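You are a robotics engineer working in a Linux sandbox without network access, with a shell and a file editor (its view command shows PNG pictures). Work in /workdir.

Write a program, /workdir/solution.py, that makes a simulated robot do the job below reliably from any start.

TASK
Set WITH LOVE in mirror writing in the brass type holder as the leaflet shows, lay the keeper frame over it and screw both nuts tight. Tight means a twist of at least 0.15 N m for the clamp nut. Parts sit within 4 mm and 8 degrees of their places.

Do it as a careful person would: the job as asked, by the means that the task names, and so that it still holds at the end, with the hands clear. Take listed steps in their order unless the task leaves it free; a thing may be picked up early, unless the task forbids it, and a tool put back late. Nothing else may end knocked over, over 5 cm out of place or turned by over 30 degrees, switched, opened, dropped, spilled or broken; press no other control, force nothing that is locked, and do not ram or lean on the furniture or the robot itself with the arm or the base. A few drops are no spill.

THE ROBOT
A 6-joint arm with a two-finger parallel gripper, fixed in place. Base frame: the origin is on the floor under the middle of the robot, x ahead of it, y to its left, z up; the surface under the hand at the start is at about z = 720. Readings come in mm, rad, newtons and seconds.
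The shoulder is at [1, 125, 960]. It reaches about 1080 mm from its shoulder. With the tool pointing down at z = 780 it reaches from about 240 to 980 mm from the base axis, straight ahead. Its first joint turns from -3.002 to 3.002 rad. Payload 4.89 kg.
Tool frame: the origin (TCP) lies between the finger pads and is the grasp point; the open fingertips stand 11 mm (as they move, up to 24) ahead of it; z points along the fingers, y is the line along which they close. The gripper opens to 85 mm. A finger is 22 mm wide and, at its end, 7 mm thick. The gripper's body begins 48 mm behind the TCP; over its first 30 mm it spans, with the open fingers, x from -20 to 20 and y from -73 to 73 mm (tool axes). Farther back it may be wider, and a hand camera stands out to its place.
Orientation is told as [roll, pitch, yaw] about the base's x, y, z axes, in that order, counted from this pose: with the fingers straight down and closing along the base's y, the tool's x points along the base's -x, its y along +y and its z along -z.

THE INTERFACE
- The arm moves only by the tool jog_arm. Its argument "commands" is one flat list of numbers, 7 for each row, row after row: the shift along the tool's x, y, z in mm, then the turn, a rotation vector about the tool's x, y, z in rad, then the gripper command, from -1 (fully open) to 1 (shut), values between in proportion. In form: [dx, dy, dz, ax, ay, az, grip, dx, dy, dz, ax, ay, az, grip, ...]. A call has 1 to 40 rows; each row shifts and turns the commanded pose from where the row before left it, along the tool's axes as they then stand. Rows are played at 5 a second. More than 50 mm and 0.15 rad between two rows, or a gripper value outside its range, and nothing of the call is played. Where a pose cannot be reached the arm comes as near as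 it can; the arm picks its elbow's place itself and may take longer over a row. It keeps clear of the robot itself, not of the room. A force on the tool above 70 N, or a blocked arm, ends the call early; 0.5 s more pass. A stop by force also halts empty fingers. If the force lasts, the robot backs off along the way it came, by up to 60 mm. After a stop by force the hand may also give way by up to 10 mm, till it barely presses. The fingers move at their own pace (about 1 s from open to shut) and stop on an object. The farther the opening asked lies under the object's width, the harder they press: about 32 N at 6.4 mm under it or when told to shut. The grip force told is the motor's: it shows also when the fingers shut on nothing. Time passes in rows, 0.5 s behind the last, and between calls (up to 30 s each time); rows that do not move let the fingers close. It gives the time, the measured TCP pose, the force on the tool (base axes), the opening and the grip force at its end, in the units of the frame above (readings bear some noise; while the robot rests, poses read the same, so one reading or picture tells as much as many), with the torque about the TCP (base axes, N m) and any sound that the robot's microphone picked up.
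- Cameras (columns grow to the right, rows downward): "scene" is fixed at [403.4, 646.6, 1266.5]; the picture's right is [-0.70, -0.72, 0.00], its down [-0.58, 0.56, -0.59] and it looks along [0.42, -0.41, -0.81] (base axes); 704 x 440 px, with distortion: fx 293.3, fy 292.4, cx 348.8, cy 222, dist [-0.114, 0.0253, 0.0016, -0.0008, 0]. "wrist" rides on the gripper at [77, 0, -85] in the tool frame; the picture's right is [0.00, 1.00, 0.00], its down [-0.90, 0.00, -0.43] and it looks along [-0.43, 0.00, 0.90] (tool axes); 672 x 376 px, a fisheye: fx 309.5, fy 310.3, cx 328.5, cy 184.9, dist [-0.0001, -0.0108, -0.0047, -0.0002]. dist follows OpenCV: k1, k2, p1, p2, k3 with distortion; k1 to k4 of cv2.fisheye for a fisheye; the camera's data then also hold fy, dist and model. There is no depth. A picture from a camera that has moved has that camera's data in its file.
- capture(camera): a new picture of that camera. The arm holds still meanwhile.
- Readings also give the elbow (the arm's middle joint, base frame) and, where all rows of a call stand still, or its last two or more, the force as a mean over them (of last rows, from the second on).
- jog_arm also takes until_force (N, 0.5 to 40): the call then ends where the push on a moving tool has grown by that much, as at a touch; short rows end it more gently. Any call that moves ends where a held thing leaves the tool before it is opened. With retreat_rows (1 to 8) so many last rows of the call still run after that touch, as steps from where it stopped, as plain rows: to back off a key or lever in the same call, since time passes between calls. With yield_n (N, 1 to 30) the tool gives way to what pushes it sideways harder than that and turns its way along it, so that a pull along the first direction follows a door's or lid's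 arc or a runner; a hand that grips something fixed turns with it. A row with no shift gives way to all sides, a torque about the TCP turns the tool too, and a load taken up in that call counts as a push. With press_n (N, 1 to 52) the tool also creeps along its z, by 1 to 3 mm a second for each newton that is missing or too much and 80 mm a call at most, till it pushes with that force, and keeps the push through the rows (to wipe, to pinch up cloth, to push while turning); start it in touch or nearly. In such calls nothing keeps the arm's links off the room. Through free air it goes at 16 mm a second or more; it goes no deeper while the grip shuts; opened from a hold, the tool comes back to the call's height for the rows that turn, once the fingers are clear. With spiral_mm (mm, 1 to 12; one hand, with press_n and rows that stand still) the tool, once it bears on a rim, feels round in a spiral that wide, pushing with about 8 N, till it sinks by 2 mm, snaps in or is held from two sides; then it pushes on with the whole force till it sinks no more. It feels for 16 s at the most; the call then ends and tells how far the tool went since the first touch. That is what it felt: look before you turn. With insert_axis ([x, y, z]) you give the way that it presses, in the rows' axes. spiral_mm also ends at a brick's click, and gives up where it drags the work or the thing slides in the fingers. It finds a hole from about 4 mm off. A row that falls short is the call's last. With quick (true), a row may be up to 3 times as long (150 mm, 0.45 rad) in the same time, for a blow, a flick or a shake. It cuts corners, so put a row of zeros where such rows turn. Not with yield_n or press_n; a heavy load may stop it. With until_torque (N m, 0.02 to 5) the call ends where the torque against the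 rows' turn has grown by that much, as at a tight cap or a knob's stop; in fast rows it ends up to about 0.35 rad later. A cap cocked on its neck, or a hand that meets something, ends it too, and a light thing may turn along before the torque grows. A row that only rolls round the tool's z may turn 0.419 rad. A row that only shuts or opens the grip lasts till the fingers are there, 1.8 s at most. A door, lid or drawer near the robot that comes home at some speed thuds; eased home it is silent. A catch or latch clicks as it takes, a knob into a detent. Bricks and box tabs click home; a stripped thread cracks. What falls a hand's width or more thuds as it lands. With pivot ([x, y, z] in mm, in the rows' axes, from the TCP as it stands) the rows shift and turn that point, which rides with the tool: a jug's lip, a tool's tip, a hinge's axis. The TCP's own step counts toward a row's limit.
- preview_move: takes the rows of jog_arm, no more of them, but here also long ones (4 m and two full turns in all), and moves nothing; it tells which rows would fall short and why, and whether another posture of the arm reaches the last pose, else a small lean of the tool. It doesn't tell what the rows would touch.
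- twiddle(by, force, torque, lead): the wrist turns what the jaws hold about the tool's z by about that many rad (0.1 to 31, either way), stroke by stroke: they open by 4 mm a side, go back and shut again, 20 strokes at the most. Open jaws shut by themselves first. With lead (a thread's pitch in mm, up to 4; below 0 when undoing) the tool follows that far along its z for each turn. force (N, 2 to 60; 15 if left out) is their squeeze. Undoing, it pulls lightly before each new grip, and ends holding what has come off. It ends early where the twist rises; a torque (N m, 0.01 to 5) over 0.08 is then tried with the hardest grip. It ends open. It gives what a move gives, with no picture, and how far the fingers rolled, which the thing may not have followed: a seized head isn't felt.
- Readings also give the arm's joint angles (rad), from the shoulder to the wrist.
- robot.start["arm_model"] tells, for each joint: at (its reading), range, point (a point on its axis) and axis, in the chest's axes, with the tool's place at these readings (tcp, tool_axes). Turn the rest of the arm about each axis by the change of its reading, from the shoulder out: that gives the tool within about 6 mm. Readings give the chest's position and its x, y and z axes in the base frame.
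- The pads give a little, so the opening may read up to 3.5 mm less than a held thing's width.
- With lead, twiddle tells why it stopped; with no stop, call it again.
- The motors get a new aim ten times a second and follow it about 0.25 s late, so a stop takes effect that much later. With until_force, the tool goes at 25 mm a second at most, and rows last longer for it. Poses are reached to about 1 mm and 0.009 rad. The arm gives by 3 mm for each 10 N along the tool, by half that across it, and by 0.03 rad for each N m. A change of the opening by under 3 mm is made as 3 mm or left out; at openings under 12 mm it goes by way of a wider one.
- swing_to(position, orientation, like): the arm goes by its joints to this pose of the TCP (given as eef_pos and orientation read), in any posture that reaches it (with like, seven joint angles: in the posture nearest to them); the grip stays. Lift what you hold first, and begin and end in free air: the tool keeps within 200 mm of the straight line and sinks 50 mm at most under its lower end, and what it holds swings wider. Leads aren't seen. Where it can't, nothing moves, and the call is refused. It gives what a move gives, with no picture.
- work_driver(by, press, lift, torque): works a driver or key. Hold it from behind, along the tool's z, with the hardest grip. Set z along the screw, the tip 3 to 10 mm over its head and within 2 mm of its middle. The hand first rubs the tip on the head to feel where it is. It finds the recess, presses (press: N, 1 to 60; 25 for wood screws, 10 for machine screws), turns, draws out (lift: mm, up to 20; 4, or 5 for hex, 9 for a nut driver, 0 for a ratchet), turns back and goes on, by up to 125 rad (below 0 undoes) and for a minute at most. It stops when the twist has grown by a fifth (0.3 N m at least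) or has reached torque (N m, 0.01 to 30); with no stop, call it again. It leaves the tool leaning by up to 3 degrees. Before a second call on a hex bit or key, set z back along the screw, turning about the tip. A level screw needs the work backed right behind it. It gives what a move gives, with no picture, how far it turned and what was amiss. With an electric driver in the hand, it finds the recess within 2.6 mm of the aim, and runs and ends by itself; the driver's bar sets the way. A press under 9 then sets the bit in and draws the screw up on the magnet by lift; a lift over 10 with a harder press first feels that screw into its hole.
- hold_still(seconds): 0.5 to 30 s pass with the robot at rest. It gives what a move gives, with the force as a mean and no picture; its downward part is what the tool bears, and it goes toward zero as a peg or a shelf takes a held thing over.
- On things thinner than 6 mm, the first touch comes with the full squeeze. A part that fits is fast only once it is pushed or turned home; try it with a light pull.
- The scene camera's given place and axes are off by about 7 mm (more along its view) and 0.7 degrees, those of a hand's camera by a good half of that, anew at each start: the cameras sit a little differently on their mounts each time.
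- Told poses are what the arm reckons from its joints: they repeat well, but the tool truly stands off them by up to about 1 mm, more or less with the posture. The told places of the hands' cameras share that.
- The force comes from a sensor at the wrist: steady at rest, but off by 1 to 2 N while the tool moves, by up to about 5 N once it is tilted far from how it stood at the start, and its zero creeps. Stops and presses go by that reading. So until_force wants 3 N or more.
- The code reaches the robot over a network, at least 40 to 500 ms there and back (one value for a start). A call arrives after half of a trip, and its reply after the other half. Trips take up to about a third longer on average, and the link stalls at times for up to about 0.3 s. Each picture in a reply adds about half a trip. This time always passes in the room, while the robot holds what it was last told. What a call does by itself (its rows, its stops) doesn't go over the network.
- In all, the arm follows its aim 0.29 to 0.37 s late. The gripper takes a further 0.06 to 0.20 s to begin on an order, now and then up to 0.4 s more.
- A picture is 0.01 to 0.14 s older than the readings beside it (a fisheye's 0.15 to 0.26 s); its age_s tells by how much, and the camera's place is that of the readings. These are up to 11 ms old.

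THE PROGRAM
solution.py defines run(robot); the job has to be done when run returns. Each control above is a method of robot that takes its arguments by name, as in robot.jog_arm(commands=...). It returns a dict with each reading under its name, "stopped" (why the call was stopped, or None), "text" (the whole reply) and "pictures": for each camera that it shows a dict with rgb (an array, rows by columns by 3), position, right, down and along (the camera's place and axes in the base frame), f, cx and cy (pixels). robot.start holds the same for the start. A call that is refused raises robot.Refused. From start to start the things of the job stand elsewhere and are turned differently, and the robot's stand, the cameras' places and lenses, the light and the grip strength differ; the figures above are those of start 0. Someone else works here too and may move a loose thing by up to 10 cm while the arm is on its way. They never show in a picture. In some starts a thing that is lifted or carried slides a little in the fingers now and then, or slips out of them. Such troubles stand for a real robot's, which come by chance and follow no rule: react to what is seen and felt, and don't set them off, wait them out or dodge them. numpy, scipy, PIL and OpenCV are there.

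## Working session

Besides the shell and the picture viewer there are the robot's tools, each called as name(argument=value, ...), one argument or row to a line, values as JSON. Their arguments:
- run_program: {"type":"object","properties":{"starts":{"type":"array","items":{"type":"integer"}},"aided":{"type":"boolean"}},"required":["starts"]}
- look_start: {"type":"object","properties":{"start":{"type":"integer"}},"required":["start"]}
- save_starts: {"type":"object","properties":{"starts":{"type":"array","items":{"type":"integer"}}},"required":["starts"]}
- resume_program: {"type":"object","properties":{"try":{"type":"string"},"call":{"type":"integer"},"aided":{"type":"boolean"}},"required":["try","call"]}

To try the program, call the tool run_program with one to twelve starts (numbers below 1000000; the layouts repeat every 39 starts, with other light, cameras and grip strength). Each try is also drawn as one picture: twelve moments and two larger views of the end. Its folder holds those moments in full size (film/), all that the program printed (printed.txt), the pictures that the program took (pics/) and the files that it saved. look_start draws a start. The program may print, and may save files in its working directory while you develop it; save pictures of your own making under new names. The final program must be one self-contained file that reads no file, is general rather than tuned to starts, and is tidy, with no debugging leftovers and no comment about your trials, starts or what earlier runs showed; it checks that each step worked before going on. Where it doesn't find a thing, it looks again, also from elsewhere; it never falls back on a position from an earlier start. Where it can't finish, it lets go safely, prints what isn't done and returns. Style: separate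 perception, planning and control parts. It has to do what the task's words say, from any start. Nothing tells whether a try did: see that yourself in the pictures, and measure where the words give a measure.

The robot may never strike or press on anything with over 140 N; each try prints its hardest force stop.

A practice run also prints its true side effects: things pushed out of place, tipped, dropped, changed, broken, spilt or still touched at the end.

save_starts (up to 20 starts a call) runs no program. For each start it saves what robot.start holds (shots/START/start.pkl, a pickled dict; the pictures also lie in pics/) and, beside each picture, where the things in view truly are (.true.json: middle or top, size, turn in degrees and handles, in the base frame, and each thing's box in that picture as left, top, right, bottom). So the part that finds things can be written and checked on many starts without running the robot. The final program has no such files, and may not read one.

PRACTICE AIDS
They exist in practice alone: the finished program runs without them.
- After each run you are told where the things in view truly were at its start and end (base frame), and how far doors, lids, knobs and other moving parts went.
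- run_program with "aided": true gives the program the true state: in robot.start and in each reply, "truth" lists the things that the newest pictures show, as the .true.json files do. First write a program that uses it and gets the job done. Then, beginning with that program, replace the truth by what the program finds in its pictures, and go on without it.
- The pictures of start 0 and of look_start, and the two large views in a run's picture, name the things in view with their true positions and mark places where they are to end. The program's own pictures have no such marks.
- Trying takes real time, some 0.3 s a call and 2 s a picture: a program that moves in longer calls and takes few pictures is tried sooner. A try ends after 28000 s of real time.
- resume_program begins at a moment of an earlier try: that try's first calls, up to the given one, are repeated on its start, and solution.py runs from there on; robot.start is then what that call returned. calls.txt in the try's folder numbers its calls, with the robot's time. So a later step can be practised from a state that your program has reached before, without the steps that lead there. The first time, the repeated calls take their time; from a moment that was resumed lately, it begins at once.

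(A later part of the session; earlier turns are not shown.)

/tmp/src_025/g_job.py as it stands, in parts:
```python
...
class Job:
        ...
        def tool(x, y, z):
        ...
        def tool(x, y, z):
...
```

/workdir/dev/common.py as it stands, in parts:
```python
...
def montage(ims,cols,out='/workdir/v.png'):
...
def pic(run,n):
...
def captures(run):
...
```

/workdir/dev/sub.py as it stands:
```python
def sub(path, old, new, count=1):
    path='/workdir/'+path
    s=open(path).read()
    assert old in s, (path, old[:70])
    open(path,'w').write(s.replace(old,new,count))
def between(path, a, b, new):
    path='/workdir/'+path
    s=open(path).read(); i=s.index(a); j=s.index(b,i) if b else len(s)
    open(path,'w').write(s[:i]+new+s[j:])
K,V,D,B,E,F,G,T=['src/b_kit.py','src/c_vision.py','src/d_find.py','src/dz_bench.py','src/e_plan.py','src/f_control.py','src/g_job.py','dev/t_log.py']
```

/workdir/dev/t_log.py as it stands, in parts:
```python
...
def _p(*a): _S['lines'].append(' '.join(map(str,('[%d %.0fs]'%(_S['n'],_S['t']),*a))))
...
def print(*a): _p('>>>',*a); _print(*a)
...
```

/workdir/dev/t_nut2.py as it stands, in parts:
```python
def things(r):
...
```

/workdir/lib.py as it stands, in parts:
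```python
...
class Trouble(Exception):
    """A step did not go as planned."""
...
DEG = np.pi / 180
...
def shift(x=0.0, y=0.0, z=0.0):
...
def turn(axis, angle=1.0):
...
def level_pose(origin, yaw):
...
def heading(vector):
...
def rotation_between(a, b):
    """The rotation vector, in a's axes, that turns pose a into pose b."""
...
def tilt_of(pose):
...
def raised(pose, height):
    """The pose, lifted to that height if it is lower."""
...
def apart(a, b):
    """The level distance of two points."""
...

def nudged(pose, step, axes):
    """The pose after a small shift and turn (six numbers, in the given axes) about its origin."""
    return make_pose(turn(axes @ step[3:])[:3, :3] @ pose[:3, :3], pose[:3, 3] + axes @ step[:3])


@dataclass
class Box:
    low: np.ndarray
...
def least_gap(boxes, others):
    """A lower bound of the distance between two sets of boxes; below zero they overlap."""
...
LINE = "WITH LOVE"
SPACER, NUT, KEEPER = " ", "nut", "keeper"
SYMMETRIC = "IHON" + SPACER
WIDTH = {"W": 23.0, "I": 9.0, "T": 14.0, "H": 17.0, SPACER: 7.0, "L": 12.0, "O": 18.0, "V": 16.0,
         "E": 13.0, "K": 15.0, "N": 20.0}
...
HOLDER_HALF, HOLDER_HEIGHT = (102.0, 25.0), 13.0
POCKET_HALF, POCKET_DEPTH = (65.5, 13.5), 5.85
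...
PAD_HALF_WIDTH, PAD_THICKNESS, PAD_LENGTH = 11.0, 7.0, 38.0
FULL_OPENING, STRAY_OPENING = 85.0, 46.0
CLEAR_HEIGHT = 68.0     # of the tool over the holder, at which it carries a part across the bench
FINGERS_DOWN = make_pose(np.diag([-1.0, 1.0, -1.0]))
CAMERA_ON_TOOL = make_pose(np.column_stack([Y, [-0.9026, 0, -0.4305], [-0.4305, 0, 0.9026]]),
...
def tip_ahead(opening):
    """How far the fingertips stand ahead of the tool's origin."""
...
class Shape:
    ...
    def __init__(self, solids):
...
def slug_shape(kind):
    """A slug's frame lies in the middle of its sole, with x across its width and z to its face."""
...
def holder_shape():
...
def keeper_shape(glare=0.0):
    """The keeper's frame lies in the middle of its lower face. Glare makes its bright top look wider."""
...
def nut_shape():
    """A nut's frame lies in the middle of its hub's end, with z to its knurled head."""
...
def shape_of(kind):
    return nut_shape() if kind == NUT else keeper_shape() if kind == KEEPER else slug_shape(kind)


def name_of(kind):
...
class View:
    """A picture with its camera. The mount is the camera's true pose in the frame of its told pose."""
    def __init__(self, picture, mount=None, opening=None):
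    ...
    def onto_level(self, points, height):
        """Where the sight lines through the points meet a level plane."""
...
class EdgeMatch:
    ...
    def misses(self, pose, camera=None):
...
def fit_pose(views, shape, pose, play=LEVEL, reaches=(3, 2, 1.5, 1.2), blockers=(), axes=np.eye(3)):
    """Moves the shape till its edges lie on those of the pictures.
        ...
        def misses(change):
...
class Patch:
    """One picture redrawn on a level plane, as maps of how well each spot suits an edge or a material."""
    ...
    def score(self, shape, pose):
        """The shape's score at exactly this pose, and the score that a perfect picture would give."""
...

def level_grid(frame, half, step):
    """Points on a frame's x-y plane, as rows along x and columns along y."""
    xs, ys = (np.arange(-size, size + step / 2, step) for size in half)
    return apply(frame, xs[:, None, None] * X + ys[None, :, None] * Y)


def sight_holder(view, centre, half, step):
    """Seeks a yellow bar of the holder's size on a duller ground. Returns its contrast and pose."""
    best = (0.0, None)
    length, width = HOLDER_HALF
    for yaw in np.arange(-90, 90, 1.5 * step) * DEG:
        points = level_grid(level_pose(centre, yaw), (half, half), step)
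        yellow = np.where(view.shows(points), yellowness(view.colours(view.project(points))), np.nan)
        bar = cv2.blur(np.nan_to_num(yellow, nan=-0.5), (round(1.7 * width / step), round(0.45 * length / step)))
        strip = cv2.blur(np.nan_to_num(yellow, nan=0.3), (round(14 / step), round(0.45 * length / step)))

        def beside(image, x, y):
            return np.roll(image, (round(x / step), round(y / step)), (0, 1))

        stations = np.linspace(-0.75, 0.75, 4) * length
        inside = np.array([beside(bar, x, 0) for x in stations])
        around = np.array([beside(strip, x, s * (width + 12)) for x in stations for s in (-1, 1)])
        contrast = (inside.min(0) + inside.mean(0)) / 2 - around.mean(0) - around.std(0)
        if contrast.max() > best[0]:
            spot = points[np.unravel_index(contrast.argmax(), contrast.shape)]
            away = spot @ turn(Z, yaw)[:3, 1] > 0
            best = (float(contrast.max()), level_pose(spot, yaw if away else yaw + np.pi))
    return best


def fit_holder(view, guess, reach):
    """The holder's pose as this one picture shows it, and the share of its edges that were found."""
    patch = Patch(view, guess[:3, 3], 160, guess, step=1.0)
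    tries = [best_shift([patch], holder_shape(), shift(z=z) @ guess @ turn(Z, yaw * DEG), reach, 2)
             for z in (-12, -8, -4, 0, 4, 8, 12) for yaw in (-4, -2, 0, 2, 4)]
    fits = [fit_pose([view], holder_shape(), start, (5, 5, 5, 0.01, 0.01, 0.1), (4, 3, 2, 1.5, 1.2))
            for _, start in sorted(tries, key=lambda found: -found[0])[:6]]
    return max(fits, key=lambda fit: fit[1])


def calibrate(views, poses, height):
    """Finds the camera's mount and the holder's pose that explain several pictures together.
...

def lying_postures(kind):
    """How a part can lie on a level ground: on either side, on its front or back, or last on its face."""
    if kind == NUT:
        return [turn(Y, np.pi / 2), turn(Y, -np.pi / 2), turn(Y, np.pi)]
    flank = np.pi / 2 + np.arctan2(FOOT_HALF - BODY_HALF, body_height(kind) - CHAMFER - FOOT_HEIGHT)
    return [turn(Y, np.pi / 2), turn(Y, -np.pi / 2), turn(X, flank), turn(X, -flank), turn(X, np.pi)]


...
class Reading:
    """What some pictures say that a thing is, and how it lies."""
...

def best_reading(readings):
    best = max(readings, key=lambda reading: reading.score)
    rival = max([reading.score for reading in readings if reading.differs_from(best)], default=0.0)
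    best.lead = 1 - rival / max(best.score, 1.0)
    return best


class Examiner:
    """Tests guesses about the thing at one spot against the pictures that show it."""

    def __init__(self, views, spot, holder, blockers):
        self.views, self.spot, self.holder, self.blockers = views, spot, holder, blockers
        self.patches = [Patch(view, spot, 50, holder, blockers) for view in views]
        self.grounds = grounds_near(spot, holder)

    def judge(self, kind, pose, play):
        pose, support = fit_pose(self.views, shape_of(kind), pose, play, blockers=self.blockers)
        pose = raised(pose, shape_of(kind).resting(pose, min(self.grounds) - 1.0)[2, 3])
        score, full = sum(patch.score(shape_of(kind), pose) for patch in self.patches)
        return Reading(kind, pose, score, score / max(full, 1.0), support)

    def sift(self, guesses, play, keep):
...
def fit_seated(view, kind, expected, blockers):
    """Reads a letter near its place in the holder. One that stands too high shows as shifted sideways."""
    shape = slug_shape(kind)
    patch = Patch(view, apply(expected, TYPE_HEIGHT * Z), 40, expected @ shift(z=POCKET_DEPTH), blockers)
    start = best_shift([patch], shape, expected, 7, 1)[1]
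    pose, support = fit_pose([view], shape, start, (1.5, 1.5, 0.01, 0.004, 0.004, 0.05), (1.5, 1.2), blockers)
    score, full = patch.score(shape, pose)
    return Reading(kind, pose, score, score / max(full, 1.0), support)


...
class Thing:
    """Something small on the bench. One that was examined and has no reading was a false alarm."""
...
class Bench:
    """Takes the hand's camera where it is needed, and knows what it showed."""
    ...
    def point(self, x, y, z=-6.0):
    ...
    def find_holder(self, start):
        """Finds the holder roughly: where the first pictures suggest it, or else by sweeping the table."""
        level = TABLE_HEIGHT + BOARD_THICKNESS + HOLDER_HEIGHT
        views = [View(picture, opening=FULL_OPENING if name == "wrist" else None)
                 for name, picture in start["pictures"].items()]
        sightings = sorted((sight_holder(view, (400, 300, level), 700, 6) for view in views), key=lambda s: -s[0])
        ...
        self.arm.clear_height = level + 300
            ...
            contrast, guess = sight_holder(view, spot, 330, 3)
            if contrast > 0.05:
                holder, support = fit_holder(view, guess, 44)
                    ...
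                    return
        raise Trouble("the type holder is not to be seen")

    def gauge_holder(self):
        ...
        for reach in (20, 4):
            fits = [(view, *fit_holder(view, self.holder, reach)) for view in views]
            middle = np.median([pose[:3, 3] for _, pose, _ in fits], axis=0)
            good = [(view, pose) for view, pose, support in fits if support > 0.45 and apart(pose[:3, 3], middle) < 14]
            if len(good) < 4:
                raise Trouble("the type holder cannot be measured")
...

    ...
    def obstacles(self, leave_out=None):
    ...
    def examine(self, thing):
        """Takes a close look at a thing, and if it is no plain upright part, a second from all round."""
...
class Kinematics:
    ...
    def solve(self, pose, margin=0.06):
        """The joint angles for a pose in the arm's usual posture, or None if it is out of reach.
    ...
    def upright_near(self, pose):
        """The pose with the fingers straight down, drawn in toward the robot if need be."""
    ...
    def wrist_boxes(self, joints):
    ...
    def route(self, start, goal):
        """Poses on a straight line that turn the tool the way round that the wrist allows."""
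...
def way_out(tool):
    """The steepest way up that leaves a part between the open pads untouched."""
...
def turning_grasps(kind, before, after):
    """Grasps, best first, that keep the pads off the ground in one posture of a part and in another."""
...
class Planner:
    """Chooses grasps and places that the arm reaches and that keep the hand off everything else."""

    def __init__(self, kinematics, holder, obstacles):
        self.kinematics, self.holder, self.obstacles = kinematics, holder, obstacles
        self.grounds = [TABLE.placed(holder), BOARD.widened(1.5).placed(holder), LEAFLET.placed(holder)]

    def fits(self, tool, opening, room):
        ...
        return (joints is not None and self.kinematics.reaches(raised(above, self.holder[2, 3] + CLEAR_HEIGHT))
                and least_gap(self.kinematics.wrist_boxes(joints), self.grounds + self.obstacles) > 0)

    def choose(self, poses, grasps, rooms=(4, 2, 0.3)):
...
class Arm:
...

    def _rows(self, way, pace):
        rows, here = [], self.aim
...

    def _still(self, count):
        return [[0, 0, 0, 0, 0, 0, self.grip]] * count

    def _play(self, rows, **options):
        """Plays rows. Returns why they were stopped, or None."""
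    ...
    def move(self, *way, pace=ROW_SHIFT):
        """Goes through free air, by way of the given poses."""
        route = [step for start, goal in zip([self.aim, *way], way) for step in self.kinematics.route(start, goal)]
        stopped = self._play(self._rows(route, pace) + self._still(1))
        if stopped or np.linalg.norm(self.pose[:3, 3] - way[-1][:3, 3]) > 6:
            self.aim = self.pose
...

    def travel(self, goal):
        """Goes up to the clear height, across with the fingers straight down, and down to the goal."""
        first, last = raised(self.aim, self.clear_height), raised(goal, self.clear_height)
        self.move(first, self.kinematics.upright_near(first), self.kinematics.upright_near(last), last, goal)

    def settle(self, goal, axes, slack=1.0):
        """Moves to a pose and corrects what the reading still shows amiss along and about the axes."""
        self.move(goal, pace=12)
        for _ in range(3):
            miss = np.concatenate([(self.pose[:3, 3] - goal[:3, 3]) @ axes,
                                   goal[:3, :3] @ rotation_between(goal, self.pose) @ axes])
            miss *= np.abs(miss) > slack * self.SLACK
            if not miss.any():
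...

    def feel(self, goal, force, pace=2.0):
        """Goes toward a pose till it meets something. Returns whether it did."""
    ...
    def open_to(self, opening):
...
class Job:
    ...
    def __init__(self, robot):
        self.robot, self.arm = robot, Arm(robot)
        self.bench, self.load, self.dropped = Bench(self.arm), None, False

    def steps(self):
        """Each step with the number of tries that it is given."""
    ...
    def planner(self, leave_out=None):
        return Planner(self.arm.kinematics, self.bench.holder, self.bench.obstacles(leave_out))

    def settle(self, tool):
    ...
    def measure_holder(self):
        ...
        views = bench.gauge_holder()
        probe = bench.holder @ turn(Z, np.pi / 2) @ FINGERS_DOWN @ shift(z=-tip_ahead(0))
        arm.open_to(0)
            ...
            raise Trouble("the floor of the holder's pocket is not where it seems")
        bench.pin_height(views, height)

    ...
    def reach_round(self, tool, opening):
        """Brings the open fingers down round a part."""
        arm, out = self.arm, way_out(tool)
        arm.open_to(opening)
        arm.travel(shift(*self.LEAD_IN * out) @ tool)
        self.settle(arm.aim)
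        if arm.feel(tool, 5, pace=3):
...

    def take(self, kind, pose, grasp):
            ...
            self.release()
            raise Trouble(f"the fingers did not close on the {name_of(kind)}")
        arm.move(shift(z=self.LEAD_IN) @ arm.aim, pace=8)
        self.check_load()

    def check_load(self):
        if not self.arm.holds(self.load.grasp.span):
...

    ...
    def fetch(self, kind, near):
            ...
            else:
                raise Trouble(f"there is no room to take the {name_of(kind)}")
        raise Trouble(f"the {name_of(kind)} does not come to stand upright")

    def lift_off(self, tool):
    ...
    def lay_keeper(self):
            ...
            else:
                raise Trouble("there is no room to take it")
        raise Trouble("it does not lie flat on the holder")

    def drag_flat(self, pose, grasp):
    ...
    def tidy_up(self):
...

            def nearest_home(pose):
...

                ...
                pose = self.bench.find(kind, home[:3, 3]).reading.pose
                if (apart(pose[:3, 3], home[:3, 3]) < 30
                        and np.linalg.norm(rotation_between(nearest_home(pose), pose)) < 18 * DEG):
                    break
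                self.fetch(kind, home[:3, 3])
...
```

```bash
cd /workdir; echo 43; head -8 runs/030_start43/full.txt | cut -c1-330; grep -n "' '" runs/030_start43/full.txt | head -3 | cut -c1-200; awk '/seated .H./{f=1} f' runs/030_start43/full.txt | head -60 | cut -c1-170
```

```text
43
[4 12s] holder rough [ 260.9 1420.5  743. ] -95.4
[4 12s] >>> Could not yet measure the holder: the camera cannot be brought there.
[7 23s] TEXT t: 22.9 | eef_pos: [412.1, 853.7, 1042.1] | orientation: [0.089, -0.209, 0.681] | ft_force: [0.3, 0.1, -1.0] | moment: [0.03, 0.01, 0.03] | grip_width: 85.3 | gripper_force: 0.0 | joint angles: [1.03, 1.175, 0.0, 0.054, 1.456, 1.559, 0.342] | elbow: [256.1, 340.0, 1123.9] | out of reach, approached as far as the arm
[9 28s] holder rough [700.8 491.7 743. ] -45.0
[26 66s]     feel True [ 0.   2.2 24.6] left 26.6 w 0.0
[28 70s] seen z 743.0 felt 749.6
[28 70s] holder [703.7 491.4 749.6] -45.01 mount [-0.3  3.5 -3.3] [-4.2  0.9  3.7]
[34 78s]     keeperfit [ -0.1 109.6  -2.9] T1.2
45:[183 380s]   examine [116.9 -89.5] ' ' at [116.9 -89.5  -4.8] yaw -13 T0 q0.59 s0.68 l0.78
46:[183 380s]   take ' ' lean 0 open 32 span 20.0
50:[205 423s]   examine [119.9 -76.8] ' ' at [119.9 -76.8  -5.7] yaw -14 T180 q0.33 s0.37 l0.28
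[174 368s]     seated 'H' [-0.3  0.7] q0.72 s0.84
[183 380s]   examine [116.9 -89.5] ' ' at [116.9 -89.5  -4.8] yaw -13 T0 q0.59 s0.68 l0.78
[183 380s]   take ' ' lean 0 open 32 span 20.0
[187 389s]     feel False [109.5 -87.6  19.3] left 0.6 w 32.5
[190 394s] >>> Could not yet set the line of type: the fingers did not close on the spacer.
[196 402s]   newcomers []
[205 423s]   examine [119.9 -76.8] ' ' at [119.9 -76.8  -5.7] yaw -14 T180 q0.33 s0.37 l0.28
[205 423s]   take ' ' lean 30 open 19.0 span 7.0
[209 437s]     feel False [123.1 -66.1  14.8] left 0.5 w 18.8
[211 440s]   took w 7.2 F 34
[211 440s]   put [116.2 -73.4   0.8] T106
[214 454s]     feel False [111.6 -66.   11.1] left 0.3 w 6.7
[225 481s]   examine [120. -80.] none
[233 505s]   examine [102.2 -69.4] ' ' at [102.2 -69.4  -9.5] yaw 21 T90 q0.64 s0.54 l0.27
[241 529s]   examine [102.3 -69.4] ' ' at [102.3 -69.4  -9.6] yaw -171 T90 q0.64 s0.58 l0.26
[241 529s]   take ' ' lean 0 open 27.0 span 20.0
[247 544s]     feel False [110.8 -63.6  13. ] left 0.6 w 27.3
[250 548s] >>> Could not yet set the line of type: the fingers did not close on the spacer.
[256 557s]   newcomers [array([ 95.9, -54.4,  -5.3])]
[265 577s]   examine [101.7 -69.8] ' ' at [101.7 -69.8  -9.6] yaw -18 T90 q0.68 s0.51 l0.29
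[265 577s]   take ' ' lean 36 open 32.0 span 20.0
[270 597s]     feel False [113.2 -63.1  14. ] left 0.2 w 32.5
[273 602s] >>> Could not yet set the line of type: the fingers did not close on the spacer.
[279 614s]   newcomers [array([ 95.5, -54.3,  -4.5])]
[288 636s]   examine [102.3 -69.3] ' ' at [102.3 -69.3  -9.8] yaw 40 T90 q0.66 s0.62 l0.31
[288 636s]   take ' ' lean 6 open 27.0 span 20.0
[292 654s]     feel False [108.5 -65.4  12.9] left 0.8 w 26.7
[295 659s] >>> Could not yet set the line of type: the fingers did not close on the spacer.
[301 669s]   newcomers [array([ 94.9, -54.4,  -4.7])]
[310 690s]   examine [101.7 -69.8] ' ' at [101.7 -69.8  -9.6] yaw 96 T90 q0.68 s0.54 l0.34
[310 690s]   take ' ' lean 36 open 32.0 span 20.0
[317 712s]     feel False [113.5 -62.7  13.6] left 0.8 w 31.9
[320 717s] >>> Could not yet set the line of type: the fingers did not close on the spacer.
[326 728s]   newcomers [array([ 96. , -54.4,  -4.6])]
[335 750s]   examine [102.4 -69.4] ' ' at [102.4 -69.4  -9.5] yaw 5 T90 q0.66 s0.60 l0.28
[335 750s]   take ' ' lean 6 open 27.0 span 20.0
[341 770s]     feel False [109.4 -65.2  14.3] left 0.6 w 26.7
[344 775s] >>> Could not yet set the line of type: the fingers did not close on the spacer.
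[350 784s]   newcomers [array([ 95.5, -54.4,  -4.7])]
[359 805s]   examine [101.4 -70.1] ' ' at [101.4 -70.1  -9.6] yaw 21 T90 q0.67 s0.46 l0.29
[359 805s]   take ' ' lean 36 open 32.0 span 20.0
[364 825s]     feel False [113.2 -64.1  14.7] left 0.6 w 31.9
[367 830s] >>> Could not yet set the line of type: the fingers did not close on the spacer.
[373 842s]   newcomers [array([ 96.3, -54.4,  -5.1])]
[382 863s]   examine [102.1 -69.6] ' ' at [102.1 -69.6  -9.6] yaw 33 T90 q0.66 s0.60 l0.29
[382 863s]   take ' ' lean 6 open 27.0 span 20.0
[387 883s]     feel False [108.6 -65.6  13.8] left 0.3 w 27.3
[390 888s] >>> Could not yet set the line of type: the fingers did not close on the spacer.
[396 898s]   newcomers [array([ 95. , -54.3,  -5.6])]
[405 919s]   examine [102.4 -69.4] ' ' at [102.4 -69.4  -9.5] yaw -140 T90 q0.66 s0.59 l0.28
[405 919s]   take ' ' lean 0 open 27.0 span 20.0
[410 934s]     feel False [110.  -64.4  12.9] left 0.7 w 27.3
[413 938s] >>> Could not yet set the line of type: the fingers did not close on the spacer.
[419 947s]   newcomers [array([ 94.9, -54.4,  -5.7])]
[428 968s]   examine [102.4 -69.3] ' ' at [102.4 -69.3  -9.6] yaw 13 T90 q0.67 s0.63 l0.29
[428 968s]   take ' ' lean 6 open 27.0 span 20.0
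[434 989s]     feel False [109.1 -64.7  13.2] left 0.7 w 27.3
[437 993s] >>> Could not yet set the line of type: the fingers did not close on the spacer.
[443 1003s]   newcomers [array([ 96.2, -54.5,  -5.7])]
[452 1025s]   examine [102.4 -69.5] ' ' at [102.4 -69.5  -9.7] yaw -171 T90 q0.65 s0.58 l0.28
```

```bash
cd /workdir; echo 48; awk '/seated .T./{f=1} f' runs/030_start48/full.txt | head -24 | cut -c1-600
```

```text
48
[132 296s]     seated 'T' [-0.3  0.3] q0.65 s0.66
[145 324s]   examine [-121.3 -179.2] 'H' at [-121.3 -179.2  -15. ] yaw -51 T90 q0.48 s0.63 l0.46
[145 324s]   take 'H' lean 54 open 32.0 span 20.0
[147 335s] TEXT t: 334.6 | eef_pos: [267.8, 433.1, 793.6] | orientation: [-0.002, 0.944, -2.103] | ft_force: [0.9, 0.6, 0.7] | moment: [-0.11, 0.11, 0.06] | grip_width: 31.5 | gripper_force: 0.0 | joint angles: [0.693, 0.909, 0.0, 2.609, 4.433, 1.292, 2.934] | elbow: [314.0, 220.1, 1221.2] | out of reach, approached as far as the arm can: row 15 (row 15: the arm would meet the robot's body; short by 23.0 mm and 0.0 rad) | joints allow a turn about the tool's z of: [0.0, -5.934] | chest position: [0.1, 0.1, 960.1] | chest axes: [[1.0, 0.0, 0.0], [0.0, 1.0, 0.0], [0.0, 0.0, 1.0]]
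[147 335s] >>> Could not yet set the line of type: a move was cut short (out of reach).
[153 348s]   newcomers []
[162 371s]   examine [-121.4 -179.1] 'H' at [-121.4 -179.1  -14.9] yaw -74 T90 q0.46 s0.62 l0.43
[162 371s]   take 'H' lean 54 open 32.0 span 20.0
[164 382s] TEXT t: 382.0 | eef_pos: [268.6, 433.6, 792.8] | orientation: [0.0, 0.942, -2.106] | ft_force: [1.0, 0.9, 1.0] | moment: [-0.14, 0.16, 0.04] | grip_width: 31.5 | gripper_force: 0.1 | joint angles: [0.695, 0.909, 0.0, 2.606, 4.43, 1.299, 2.937] | elbow: [313.1, 220.1, 1221.1] | out of reach, approached as far as the arm can: row 15 (row 15: the arm would meet the robot's body; short by 23.0 mm and 0.0 rad) | joints allow a turn about the tool's z of: [0.0, -5.934] | chest position: [0.2, 0.2, 960.1] | chest axes: [[1.0, 0.0, -0.0001], [0.0, 1.0, -0.0001], [0.0001, 0.0001, 1.0]]
[164 382s] >>> Could not yet set the line of type: a move was cut short (out of reach).
[170 396s]   newcomers []
[179 418s]   examine [-121.5 -179.2] 'H' at [-121.5 -179.2  -14.9] yaw -96 T90 q0.44 s0.61 l0.47
[179 418s]   take 'H' lean 54 open 32.0 span 20.0
[181 430s] TEXT t: 429.5 | eef_pos: [267.7, 433.8, 794.5] | orientation: [0.005, 0.944, -2.103] | ft_force: [0.8, 1.0, 0.9] | moment: [-0.17, 0.11, 0.01] | grip_width: 31.9 | gripper_force: 0.0 | joint angles: [0.7, 0.906, 0.0, 2.608, 4.431, 1.304, 2.939] | elbow: [311.0, 221.1, 1222.0] | out of reach, approached as far as the arm can: row 15 (row 15: the arm would meet the robot's body; short by 23.0 mm and 0.0 rad) | joints allow a turn about the tool's z of: [0.0, -5.934] | chest position: [0.1, 0.1, 960.1] | chest axes: [[1.0, 0.0, 0.0], [0.0, 1.0, 0.0], [0.0, 0.0, 1.0]]
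[181 430s] >>> Could not yet set the line of type: a move was cut short (out of reach).
[187 443s]   newcomers []
[196 466s]   examine [-121.4 -179.1] 'H' at [-121.4 -179.1  -15.2] yaw 106 T90 q0.46 s0.61 l0.45
[196 466s]   take 'H' lean 54 open 32.0 span 20.0
[198 477s] TEXT t: 477.4 | eef_pos: [268.3, 434.0, 793.5] | orientation: [-0.009, 0.946, -2.112] | ft_force: [1.0, 0.5, 1.1] | moment: [-0.13, 0.14, 0.06] | grip_width: 32.5 | gripper_force: 0.0 | joint angles: [0.693, 0.911, 0.0, 2.606, 4.433, 1.292, 2.939] | elbow: [313.9, 220.0, 1220.1] | out of reach, approached as far as the arm can: row 15 (row 15: the arm would meet the robot's body; short by 23.0 mm and 0.0 rad) | joints allow a turn about the tool's z of: [0.0, -5.934] | chest position: [0.1, 0.1, 960.1] | chest axes: [[1.0, 0.0, 0.0], [0.0, 1.0, 0.0], [0.0, 0.0, 1.0]]
[198 477s] >>> Could not yet set the line of type: a move was cut short (out of reach).
[204 491s]   newcomers []
[213 514s]   examine [-121.4 -179.3] 'H' at [-121.4 -179.3  -14.8] yaw -58 T90 q0.45 s0.60 l0.43
[213 514s]   take 'H' lean 54 open 32.0 span 20.0
[215 525s] TEXT t: 524.9 | eef_pos: [268.3, 434.5, 792.6] | orientation: [0.007, 0.941, -2.094] | ft_force: [1.2, 0.9, 1.1] | moment: [-0.18, 0.18, 0.06] | grip_width: 31.9 | gripper_force: 0.1 | joint angles: [0.696, 0.908, 0.0, 2.604, 4.423, 1.297, 2.93] | elbow: [311.9, 220.0, 1222.1] | out of reach, approached as far as the arm can: row 15 (row 15: the arm would meet the robot's body; short by 22.0 mm and 0.0 rad) | joints allow a turn about the tool's z of: [0.0, -5.934] | chest position: [0.1, 0.1, 960.1] | chest axes: [[1.0, 0.0, 0.0], [0.0, 1.0, 0.0], [0.0, 0.0, 1.0]]
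```

```bash
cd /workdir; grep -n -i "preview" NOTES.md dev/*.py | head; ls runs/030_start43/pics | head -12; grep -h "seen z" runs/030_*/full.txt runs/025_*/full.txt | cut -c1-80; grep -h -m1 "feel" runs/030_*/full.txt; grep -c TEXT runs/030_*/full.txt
```

```text
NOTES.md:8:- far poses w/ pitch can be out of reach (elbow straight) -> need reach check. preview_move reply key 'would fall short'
000_scene.json
000_scene.png
000_wrist.json
000_wrist.png
003_wrist.json
003_wrist.png
006_wrist.json
006_wrist.png
013_wrist.json
013_wrist.png
016_wrist.json
016_wrist.png
[22 48s] seen z 743.0 felt 744.0
[23 56s] seen z 743.0 felt 743.2
[28 70s] seen z 743.0 felt 749.6
[21 54s] seen z 743.0 felt 742.9
[21 47s] seen z 743.0 felt 743.7
[21 52s] seen z 743.0 felt 744.1
[21 49s] seen z 743.0 felt 744.0
[21 47s] seen z 743.0 felt 744.8
[21 46s] seen z 743.0 felt 743.2
[21 50s] seen z 743.0 felt 743.2
[21 52s] seen z 743.0 felt 744.0
[21 49s] seen z 743.0 felt 743.2
[21 46s] seen z 743.0 felt 744.2
[21 47s] seen z 743.0 felt 743.2
[20 45s]     feel True [-0.5 -0.5 19. ] left 21.0 w 0.0
[21 52s]     feel True [-0.3  0.5 18.3] left 20.3 w 0.0
[26 66s]     feel True [ 0.   2.2 24.6] left 26.6 w 0.0
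[19 50s]     feel True [-0.5  0.  17.9] left 19.9 w 0.0
[19 44s]     feel True [ 0.4  0.7 18.7] left 20.7 w 0.0
[19 48s]     feel True [-0.3 -0.  19.1] left 21.1 w 0.0
[19 46s]     feel True [-0.1  0.1 19. ] left 21.0 w 0.0
[19 43s]     feel True [-0.7  0.2 19.8] left 21.8 w 0.0
runs/030_start41/full.txt:1
runs/030_start42/full.txt:0
runs/030_start43/full.txt:1
runs/030_start44/full.txt:0
runs/030_start46/full.txt:0
runs/030_start48/full.txt:24
runs/030_start49/full.txt:0
runs/030_start68/full.txt:0
```

```bash
cd /workdir/dev; python3 - <<'EOF'
from common import *
r='030_start43'; C=captures(r); print(sorted(C.items())[:5])
ims=[cv2.imread(f) for f in sorted(glob.glob(f'/workdir/runs/{r}/pics/00*.png'))[:4]]
montage(ims,2)
EOF
```

```text
[(2, 3), (4, 6), (9, 13), (11, 16), (13, 19)]
```

View /workdir/v.png

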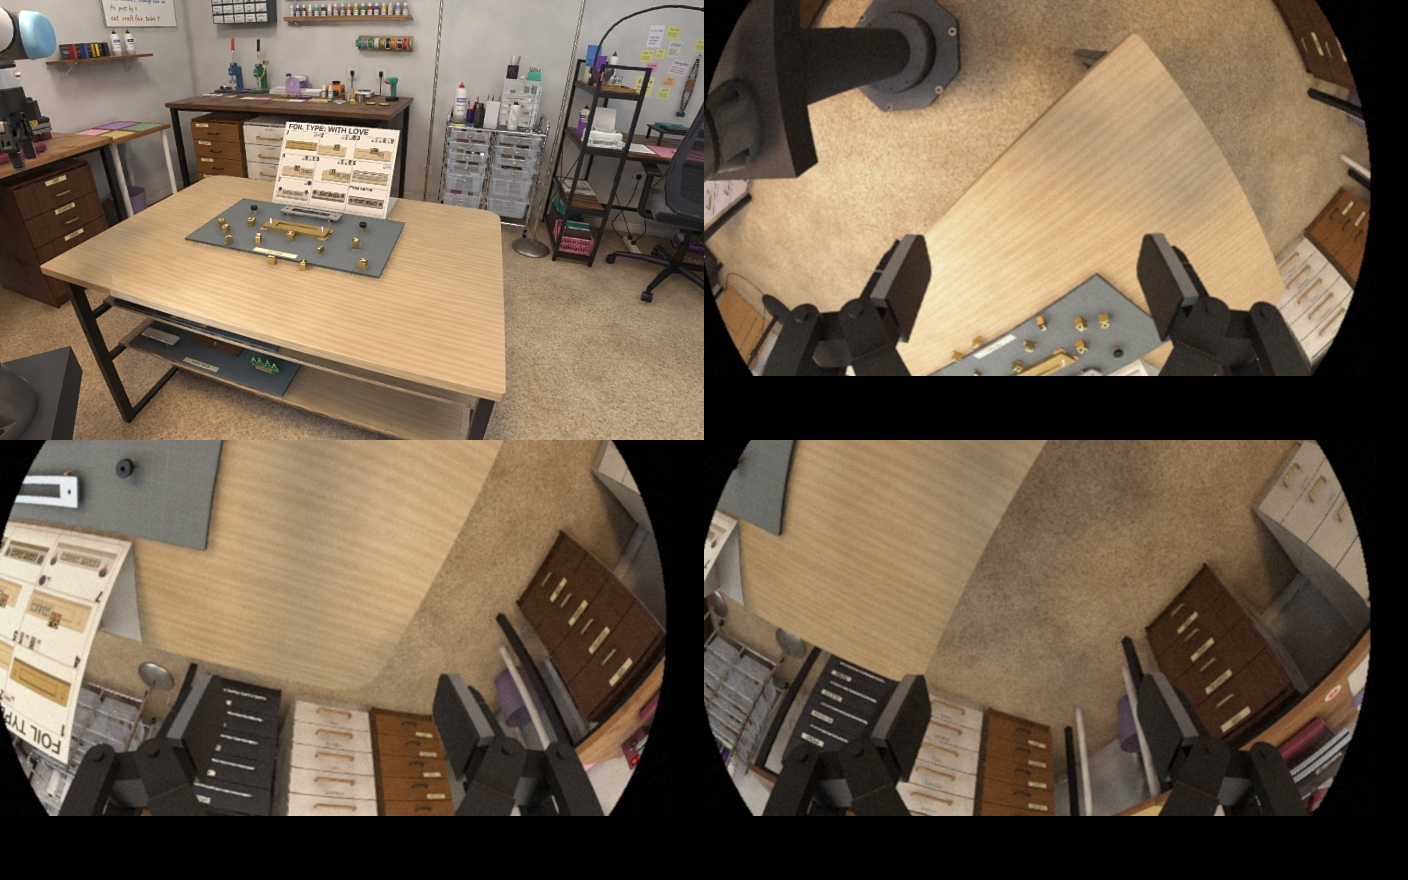

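```bash
cd /workdir/dev; cat c_sight.py; cat > c_tmp.py <<'EOF'
from common import *
from multiprocessing import Pool
def job(d):
    r=d.split('/')[-1]; C=captures(r); out=[]
    try: n=[int(l[1:].split()[0]) for l in open(d+'/full.txt') if 'holder rough' in l][-1]
    except Exception: return out
    for c in sorted(C):
        if c>n: break
        v=View(pic(r,C[c]),None,85); spot=v.onto_level(v.eye+v.camera[:3,2],743)
        con,g=sight_holder(v,spot,330,3)
        if g is None: out.append((r,c,'none')); continue
        h,s=fit_holder(v,g,44); sc=Patch(v,h[:3,3],160,h,step=1.0).score(holder_shape(),h)
        out.append((r,c,'contrast %.2f support %.2f quality %.2f'%(con,s,sc[0]/sc[1]),np.round(h[:3,3])))
    return out
if __name__=='__main__':
    for o in Pool(2).map(job,sorted(glob.glob('/workdir/runs/030*')+glob.glob('/workdir/runs/025*')+glob.glob('/workdir/runs/023*'))):
        for x in o: print(*x)
EOF
timeout 550 python3 c_tmp.py
```

```text
from common import *
import tab
for s in list(range(0,39,2))+[44,83]:
    st=pickle.load(open(f'shots/{s}/start.pkl','rb'))
    T=[t for t in tab.truth(s) if t['name']=='keeper frame'][0]
    h=np.array(T['centre'][:2])-110*np.array([.707,.707])
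    o=''
    for cam in('wrist','scene'):
        t=time.time()
        v=View(st['pictures'][cam],opening=85 if cam=='wrist' else None)
        c,p=sight_holder(v,(400,300,743),700,6)
        o+=' | %s %.2f %s %.0f  %.1fs'%(cam,c,p[:2,3]-h,heading(p[:3,0])/DEG,time.time()-t)
    print(s,np.array(st['eef_pos']),o)
023_start13 2 contrast 0.41 support 0.94 quality 0.86 [703. 485. 753.]
023_start18 2 contrast 0.40 support 0.93 quality 0.86 [595. 449. 755.]
023_start21 2 contrast 0.43 support 0.92 quality 0.87 [559. 560. 743.]
023_start5 2 contrast 0.46 support 0.85 quality 0.85 [738. 522. 749.]
023_start6 2 contrast 0.40 support 0.95 quality 0.87 [697. 413. 752.]
025_start13 2 contrast 0.42 support 0.93 quality 0.86 [704. 485. 753.]
025_start23 2 contrast 0.41 support 0.93 quality 0.87 [599. 452. 745.]
025_start32 2 contrast 0.42 support 0.95 quality 0.87 [601. 459. 739.]
025_start33 2 contrast 0.39 support 0.97 quality 0.87 [594. 380. 739.]
025_start5 2 contrast 0.46 support 0.86 quality 0.85 [737. 522. 750.]
025_start8 2 contrast 0.38 support 0.95 quality 0.87 [740. 458. 735.]
030_start41 3 contrast 0.41 support 0.91 quality 0.86 [526. 527. 747.]
030_start42 2 contrast 0.01 support 0.41 quality -0.53 [-147. 1169.  731.]
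030_start42 4 contrast 0.33 support 0.99 quality 0.88 [597. 455. 752.]
030_start43 2 contrast 0.06 support 0.48 quality -0.44 [ 216. 1228.  732.]
030_start43 4 contrast 0.04 support 0.54 quality -0.50 [ 257. 1374.  752.]
030_start43 9 contrast 0.35 support 0.93 quality 0.85 [701. 492. 743.]
030_start44 2 contrast 0.42 support 0.95 quality 0.88 [736. 527. 747.]
030_start46 2 contrast 0.42 support 0.96 quality 0.89 [663. 454. 749.]
030_start48 2 contrast 0.40 support 0.93 quality 0.87 [489. 489. 746.]
030_start49 2 contrast 0.42 support 0.92 quality 0.87 [632. 489. 746.]
030_start68 2 contrast 0.40 support 0.90 quality 0.87 [742. 523. 754.]
```

save_starts(
  starts=[43,48],
)

```text
shots/43: start.pkl, pics/000_scene.true.json, pics/000_wrist.true.json
shots/48: start.pkl, pics/000_scene.true.json, pics/000_wrist.true.json
```

```bash
cd /workdir/dev; cat > _e.py <<'EOF'
from sub import *
# --- holder search
sub(D,'''        contrast = (inside.min(0) + inside.mean(0)) / 2 - around.mean(0) - around.std(0)
''','''        contrast = (inside.min(0) + inside.mean(0)) / 2 - around.mean(0) - around.std(0)
        contrast *= np.linalg.norm(points[..., :2], axis=-1) < ARM_REACH
''')
sub(K,'FULL_OPENING, STRAY_OPENING = 85.0, 46.0\n','FULL_OPENING, STRAY_OPENING = 85.0, 46.0\nARM_REACH = 1000.0\n')
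sub(D,'''"""The holder's pose as this one picture shows it, and the share of its edges that were found."""''','''"""The holder as this one picture shows it."""''')
sub(D,'''    return max(fits, key=lambda fit: fit[1])


def calibrate''','''    return read_off([patch], HOLDER, *max(fits, key=lambda fit: fit[1]))


def calibrate''')
s=open('/workdir/'+D).read()
i=s.index('@dataclass\nclass Reading'); j=s.index('class Examiner')
block=s[i:j]; s=s[:i]+s[j:]
block=block.replace('def best_reading','''def read_off(patches, kind, pose, support):
    score, full = sum(patch.score(shape_of(kind), pose) for patch in patches)
    return Reading(kind, pose, score, score / max(full, 1.0), support)


def best_reading''')
s=s.replace('def level_grid',block+'def level_grid',1).replace('\n\n\n\ndef lying_postures','\n\n\ndef lying_postures')
open('/workdir/'+D,'w').write(s)
sub(D,'''        score, full = sum(patch.score(shape_of(kind), pose) for patch in self.patches)
        return Reading(kind, pose, score, score / max(full, 1.0), support)
''','''        return read_off(self.patches, kind, pose, support)
''')
sub(D,'''    pose, support = fit_pose([view], shape, start, (1.5, 1.5, 0.01, 0.004, 0.004, 0.05), (1.5, 1.2), blockers)
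    score, full = patch.score(shape, pose)
    return Reading(kind, pose, score, score / max(full, 1.0), support)
''','''    fit = fit_pose([view], shape, start, (1.5, 1.5, 0.01, 0.004, 0.004, 0.05), (1.5, 1.2), blockers)
    return read_off([patch], kind, *fit)
''')
sub(K,'SPACER, NUT, KEEPER = " ", "nut", "keeper"','SPACER, NUT, KEEPER, HOLDER = " ", "nut", "keeper", "holder"')
sub(K,'''    return nut_shape() if kind == NUT else keeper_shape() if kind == KEEPER else slug_shape(kind)''','''    return slug_shape(kind) if kind in WIDTH else {NUT: nut_shape, KEEPER: keeper_shape, HOLDER: holder_shape}[kind]()''')
between(B,'            if contrast > 0.05:','        raise Trouble("the type holder is not to be seen")','''            reading = fit_holder(view, guess, 44) if contrast > 0.05 else None
            if reading and min(reading.support, reading.quality) > 0.5:
                origin = view.onto_level(reading.pose[:3, 3], level)
                self.holder = level_pose(origin, heading(reading.pose[:3, 0]))
                return
''')
between(B,'            fits = [(view, *fit_holder','            if len(good) < 4','''            readings = [fit_holder(view, self.holder, reach) for view in views]
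            middle = np.median([reading.middle for reading in readings], axis=0)
            good = [(view, reading.pose) for view, reading in zip(views, readings)
                    if reading.support > 0.45 and apart(reading.middle, middle) < 14]
''')
# --- probe on the rim
between(G,'        probe = bench.holder @ turn','        bench.pin_height','''        probe = bench.holder @ shift(y=-(HOLDER_HALF[1] + POCKET_HALF[1]) / 2, z=tip_ahead(0)) @ FINGERS_DOWN
        arm.open_to(0)
        arm.travel(shift(z=22) @ probe)
        self.settle(arm.aim)
        felt = arm.feel(shift(z=-10) @ probe, 4, pace=1)
        height = arm.pose[2, 3] - tip_ahead(0)
        arm.move(raised(arm.aim, arm.clear_height))
        arm.open_to(FULL_OPENING)
        if not felt:
            raise Trouble("the holder's rim is not where it seems")
''')
# --- preview
between(F,'    def _rows(self, way, pace):','    def _still','''    def _rows(self, way, pace, sweep=ROW_TURN):
        rows, here = [], self.aim
        for goal in way:
            travel, twist = goal[:3, 3] - here[:3, 3], rotation_between(here, goal)
            count = int(np.ceil(max(np.linalg.norm(travel) / pace, np.linalg.norm(twist) / sweep) - 1e-6))
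            for _ in range(count):
                rows.append([*(travel @ here[:3, :3] / count), *(twist / count), self.grip])
                here = shift(*travel / count) @ here @ turn(twist / count)
        return rows

    def _route(self, way):
        return [step for start, goal in zip([self.aim, *way], way) for step in self.kinematics.route(start, goal)]

    def _way_to(self, goal):
        """Up to the clear height, across with the fingers straight down, and down to the goal."""
        first, last = raised(self.aim, self.clear_height), raised(goal, self.clear_height)
        return [first, self.kinematics.upright_near(first), self.kinematics.upright_near(last), last, goal]

''')
between(F,'        route = [step for start, goal in zip([self.aim, *way], way) for step in self.kinematics.route(start, goal)]\n        stopped','        if stopped or','''        stopped = self._play(self._rows(self._route(way), pace) + self._still(1))
''')
between(F,'    def travel(self, goal):','    def settle','''    def travel(self, goal):
        self.move(*self._way_to(goal))

    def keeps_off_body(self, goal):
        """Asks the robot whether its arm would keep clear of its own body on the way to a pose."""
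        rows = self._rows(self._route(self._way_to(goal)), pace=1000, sweep=np.pi) + self._still(1)
        try:
            return "would meet" not in self.robot.preview_move(commands=[float(v) for row in rows for v in row])["text"]
        except self.robot.Refused:
            return True

''')
EOF
python3 _e.py; cat > _b.py <<'EOF'
def body(job):
    b=job.bench; arm=job.arm
    b.things=[Thing(b.point(-121,-179))]; b.examine(b.things[0]); r=b.things[0].reading
    pm=job.robot.r.preview_move
    def show(**k):
        o=pm(**k); _p(len(k['commands'])//7,list(o),o['text']); return o
    job.robot.preview_move=show
    G=turning_grasps(r.kind,r.pose,np.eye(4)); seen=set()
    for g in G:
        t=r.pose@g.tool; key=(round(180-tilt_of(t)/DEG),t[2,0]>0)
        if key in seen: continue
        seen.add(key); _p(key,arm.kinematics.solve(t),arm.keeps_off_body(t))
EOF
python3 mk_resume.py 030_start48 _b.py
```

```text
(no output)
```

resume_program(
  try="030_start48",
  call=132,
)

```text
start 48: the program ran to its end; ended at 327 s after 10 calls; force stops 0; side effects: none; picture: runs/032_start48/film.png
truly, at the start (base frame, mm): letter w slug middle [485.0, 361.0, 741.0], turned 26.0 degrees; letter i slug middle [423.0, 369.0, 741.0], turned -33.0 degrees; letter t slug middle [450.0, 335.0, 741.0], turned -148.0 degrees; letter h slug middle [280.0, 452.0, 728.0], turned 73.0 degrees; spacer slug middle [638.0, 244.0, 738.0], turned -125.0 degrees; letter l slug middle [234.0, 518.0, 731.0], turned 57.0 degrees; letter o slug middle [445.0, 427.0, 741.0], turned 163.0 degrees; letter v slug middle [528.0, 216.0, 731.0], turned 85.0 degrees; letter e slug middle [368.0, 377.0, 731.0], turned 17.0 degrees; keeper frame middle [569.0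, 569.0, 742.0], turned -45.0 degrees; clamp nut middle [406.0, 675.0, 749.0], turned -45.0 degrees; clamp nut middle [675.0, 407.0, 749.0], turned -45.0 degrees
truly, at the end (base frame, mm): letter w slug middle [530.0, 453.0, 749.0], turned -45.0 degrees; letter i slug middle [519.0, 465.0, 749.0], turned -45.0 degrees; letter t slug middle [510.0, 473.0, 749.0], turned -45.0 degrees; letter h slug middle [280.0, 452.0, 728.0], turned 73.0 degrees; spacer slug middle [638.0, 244.0, 738.0], turned -125.0 degrees; letter l slug middle [234.0, 518.0, 731.0], turned 57.0 degrees; letter o slug middle [445.0, 427.0, 741.0], turned 163.0 degrees; letter v slug middle [528.0, 216.0, 731.0], turned 85.0 degrees; letter e slug middle [368.0, 377.0, 731.0], turned 17.0 degrees; keeper frame middle [569.0, 569.0, 742.0], turned -45.0 degrees; clamp nut middle [675.0, 407.0, 749.0], turned -45.0 degrees; letter k slug middle [297.0, 580.0, 741.0], turned -45.0 degrees; letter n slug middle [378.0, 591.0, 741.0], turned -45.0 degrees; type holder middle [492.0, 491.0, 745.0], turned -45.0 degrees; type kit board middle [498.0, 499.0, 733.0], turned -45.0 degrees; corner clip middle [253.0, 402.0, 526.0], turned -45.0 degrees
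```

```bash
cd /workdir; cut -c1-700 runs/031_start48/full.txt
```

```text
cut: runs/031_start48/full.txt: No such file or directory
```

```bash
cd /workdir; cut -c1-900 runs/032_start48/full.txt
```

```text
[8 318s]   examine [-121.6 -179.2] 'V' at [-121.6 -179.2  -14.8] yaw -88 T90 q0.47 s0.68 l0.00
[8 318s] 5 ['stopped', 'text', 'would fall short', 'pictures'] would fall short: row 4, 5 (row 4: the arm would meet the robot's body; short by 44.0 mm and 0.0 rad; no clear posture reaches the last pose from here; it does with the tool turned by [0.209, 0.0, 0.157] rad about the base axes)
[8 318s] (54, np.True_) [0.7 1.1 0.  2.5 4.5 1.3 2.9] False
[8 318s] 8 ['stopped', 'text', 'every row is in reach', 'pictures'] every row is in reach
[8 318s] (36, np.False_) [ 0.8  0.7 -0.   2.5  3.9  1.4 -0.2] True
[8 318s] cpu 8
```

```bash
cd /workdir/dev; cat > _e.py <<'EOF'
from sub import *
sub(E,'''    def __init__(self, kinematics, holder, obstacles):
        self.kinematics, self.holder, self.obstacles = kinematics, holder, obstacles
''','''    def __init__(self, kinematics, holder, obstacles, permits):
        """Permits is asked last about each pose of the tool."""
        self.kinematics, self.holder, self.obstacles, self.permits = kinematics, holder, obstacles, permits
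''')
sub(E,'''                and least_gap(self.kinematics.wrist_boxes(joints), self.grounds + self.obstacles) > 0)''',
'''                and least_gap(self.kinematics.wrist_boxes(joints), self.grounds + self.obstacles) > 0
                and self.permits(tool))''')
sub(G,'''        return Planner(self.arm.kinematics, self.bench.holder, self.bench.obstacles(leave_out))
''','''        return Planner(self.arm.kinematics, self.bench.holder, self.bench.obstacles(leave_out), self.permits)

    def permits(self, tool):
        return not any(alike(tool, miss, 5, 9 * DEG) for miss in self.misses) and self.arm.keeps_off_body(tool)
''')
sub(G,'''        self.bench, self.load, self.dropped = Bench(self.arm), None, False
''','''        self.bench, self.load, self.dropped = Bench(self.arm), None, False
        self.misses = []    # the poses of the grasps that have failed since the last good one
''')
sub(G,'''        arm, out = self.arm, way_out(tool)
        arm.open_to(opening)
''','''        arm, out = self.arm, way_out(tool)
        self.misses.append(tool)
        arm.open_to(opening)
''')
sub(G,'''            raise Trouble(f"the fingers did not close on the {name_of(kind)}")
''','''            raise Trouble(f"the fingers did not close on the {name_of(kind)}")
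        self.misses.clear()
''')
sub(G,'''            else:
                raise Trouble(f"there is no room to take the {name_of(kind)}")
''','''            else:
                self.give_up_on(kind)
''')
sub(G,'''            else:
                raise Trouble("there is no room to take it")
''','''            else:
                self.give_up_on(KEEPER)
''')
sub(G,'''    def check_load(self):''','''    def give_up_on(self, kind):
        self.misses.clear()
        raise Trouble(f"no way is left to take the {name_of(kind)}")

    def check_load(self):''')
sub('src/a_head.py','''def nudged(''','''def alike(a, b, distance, angle):
    """Whether two poses differ by less than that."""
    return np.linalg.norm(a[:3, 3] - b[:3, 3]) < distance and np.linalg.norm(rotation_between(a, b)) < angle


def nudged(''')
sub(G,'''                if (apart(pose[:3, 3], home[:3, 3]) < 30
                        and np.linalg.norm(rotation_between(nearest_home(pose), pose)) < 18 * DEG):
''','''                if alike(pose, nearest_home(pose), 30, 18 * DEG):
''')
EOF
python3 _e.py; cd ..; python3 build.py dev/t_log.py; python3 -m pyflakes lib.py 2>/dev/null; python3 dev/rep.py 030_start4[1269] 030_start44 030_start68 | cut -c1-200; grep TEXT runs/030_start41/full.txt | cut -c1-700
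```

```text
== 030_start41 [997 1853s] cpu 127
   [1 4s] TEXT t: 4.0 | eef_pos: [51.7, 393.5, 1042.8] | orientation: [0.0, -0.002, -0.588] | ft_force: [0.4, -0.1, 0.1] | moment: [0.04, 0.04, 0.0] | grip_width: 85.1 | gri
   [22 48s] seen z 743.0 felt 744.0
   [213 392s] >>> Could not yet set the line of type: (row 11: the held thing left the tool).
   [241 450s]   take 'L' lean 36 open 27.0 span 20.0
   [248 468s] >>> Could not yet set the line of type: (row 10: the held thing left the tool).
   [282 546s]   pushed [-165.2  -36.2   12.4] [-189.2  -12.1   12.4]
   [299 590s]   take 'L' lean 36 open 32.0 span 20.0
   [328 661s] >>> Could not yet set the line of type: (row 8: the held thing left the tool).
   [356 720s]   take 'L' lean 36 open 24.0 span 12.0
   [470 933s] >>> Could not yet set the line of type: (row 8: the held thing left the tool).
   [746 1406s]   twist 0.345, F 44 [86.4 -0.2 35.8]
   [977 1818s]   twist 0.300, F 44 [-86.   -0.6  35.6]
   [997 1853s] >>> Done.
== 030_start42 [807 1498s] cpu 62
   [23 56s] seen z 743.0 felt 743.2
   [323 610s] >>> Could not yet lay the keeper frame on: (row 4: the held thing left the tool).
   [563 1052s]   twist 0.195, F 30 [86.2 -0.3 36.4]
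   [574 1067s]   twist 0.305, F 30 [86.4 -0.2 35.7]
   [787 1459s]   twist 0.310, F 30 [-86.1   0.5  36.5]
   [807 1498s] >>> Done.
== 030_start46 [877 1694s] cpu 85
   [21 47s] seen z 743.0 felt 743.7
   [272 554s]   take 'V' lean 54 open 27.0 span 20.0
   [299 634s]   take 'V' lean 54 open 32.0 span 20.0
   [613 1230s]   twist 0.245, F 21 [85.8 -0.2 36.3]
   [637 1259s]   twist 0.215, F 22 [85.6 -0.2 36.4]
   [648 1274s]   twist 0.295, F 22 [86.2 -0.3 35.9]
   [867 1678s]   twist 0.295, F 22 [-86.4  -0.   36.3]
   [877 1694s] >>> Done.
== 030_start49 [925 1794s] cpu 88
   [21 49s] seen z 743.0 felt 744.0
   [184 384s] >>> Could not yet set the line of type: (row 9: the held thing left the tool).
   [265 539s] >>> Could not yet set the line of type: (row 5: the held thing left the tool).
   [361 732s]   take 'E' lean 54 open 32.0 span 20.0
   [388 802s] >>> Could not yet set the line of type: (row 8: the held thing left the tool).
   [660 1310s]   twist 0.250, F 26 [85.8 -0.3 35.6]
   [671 1325s]   twist 0.310, F 26 [85.3 -0.3 36.7]
   [893 1739s]   twist 0.200, F 26 [-86.   -0.1  35.7]
   [905 1755s]   twist 0.315, F 26 [-86.2   0.1  35.8]
   [925 1794s] >>> Done.
== 030_start44 [940 1884s] cpu 89
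   [21 54s] seen z 743.0 felt 742.9
   [92 221s]   take 'I' lean 54 open 21.0 span 9.0
   [391 866s]   take 'nut' lean 16 open 34 span 21.6
   [591 1267s]   twist 0.240, F 22 [85.8 -0.2 36.2]
   [614 1300s]   twist 0.230, F 21 [85.7 -0.2 36.4]
   [638 1333s]   twist 0.230, F 21 [85.9 -0.4 36.5]
   [659 1376s]   take 'nut' lean 8 open 34 span 21.6
   [859 1769s]   twist 0.155, F 21 [-86.3   0.2  35.8]
   [882 1800s]   twist 0.225, F 21 [-86.4   0.4  35.8]
   [906 1832s]   twist 0.220, F 21 [-85.7  -0.1  36.4]
   [930 1865s]   twist 0.215, F 21 [-86.4   0.1  35.9]
   [940 1884s] >>> Done.
== 030_start68 [864 1549s] cpu 76
   [21 47s] seen z 743.0 felt 744.8
   [373 708s]   take 'nut' lean 16 open 34 span 21.6
   [559 1054s]   twist 0.295, F 24 [85.8 -0.3 35.4]
   [580 1091s]   take 'nut' lean 8 open 34 span 21.6
   [782 1450s]   twist 0.175, F 24 [-85.9  -0.3  36.5]
   [806 1478s]   twist 0.215, F 24 [-86.6  -0.1  35.8]
   [830 1505s]   twist 0.220, F 23 [-86.4  -0.2  36.1]
   [854 1532s]   twist 0.250, F 24 [-86.1  -0.3  36.2]
   [864 1549s] >>> Done.
[1 4s] TEXT t: 4.0 | eef_pos: [51.7, 393.5, 1042.8] | orientation: [0.0, -0.002, -0.588] | ft_force: [0.4, -0.1, 0.1] | moment: [0.04, 0.04, 0.0] | grip_width: 85.1 | gripper_force: 0.1 | joint angles: [1.244, -0.267, 0.0, 2.058, 1.789, 1.573, 1.833] | elbow: [17.1, -104.0, 1370.0] | out of reach, approached as far as the arm can: row 8 (row 8: the arm would meet the robot's body; short by 19.0 mm and 0.087 rad) | joints allow a turn about the tool's z of: [1.222, -4.887] | chest position: [0.1, 0.0, 959.9] | chest axes: [[1.0, 0.0, 0.0], [0.0, 1.0, 0.0], [0.0, 0.0, 1.0]]
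```

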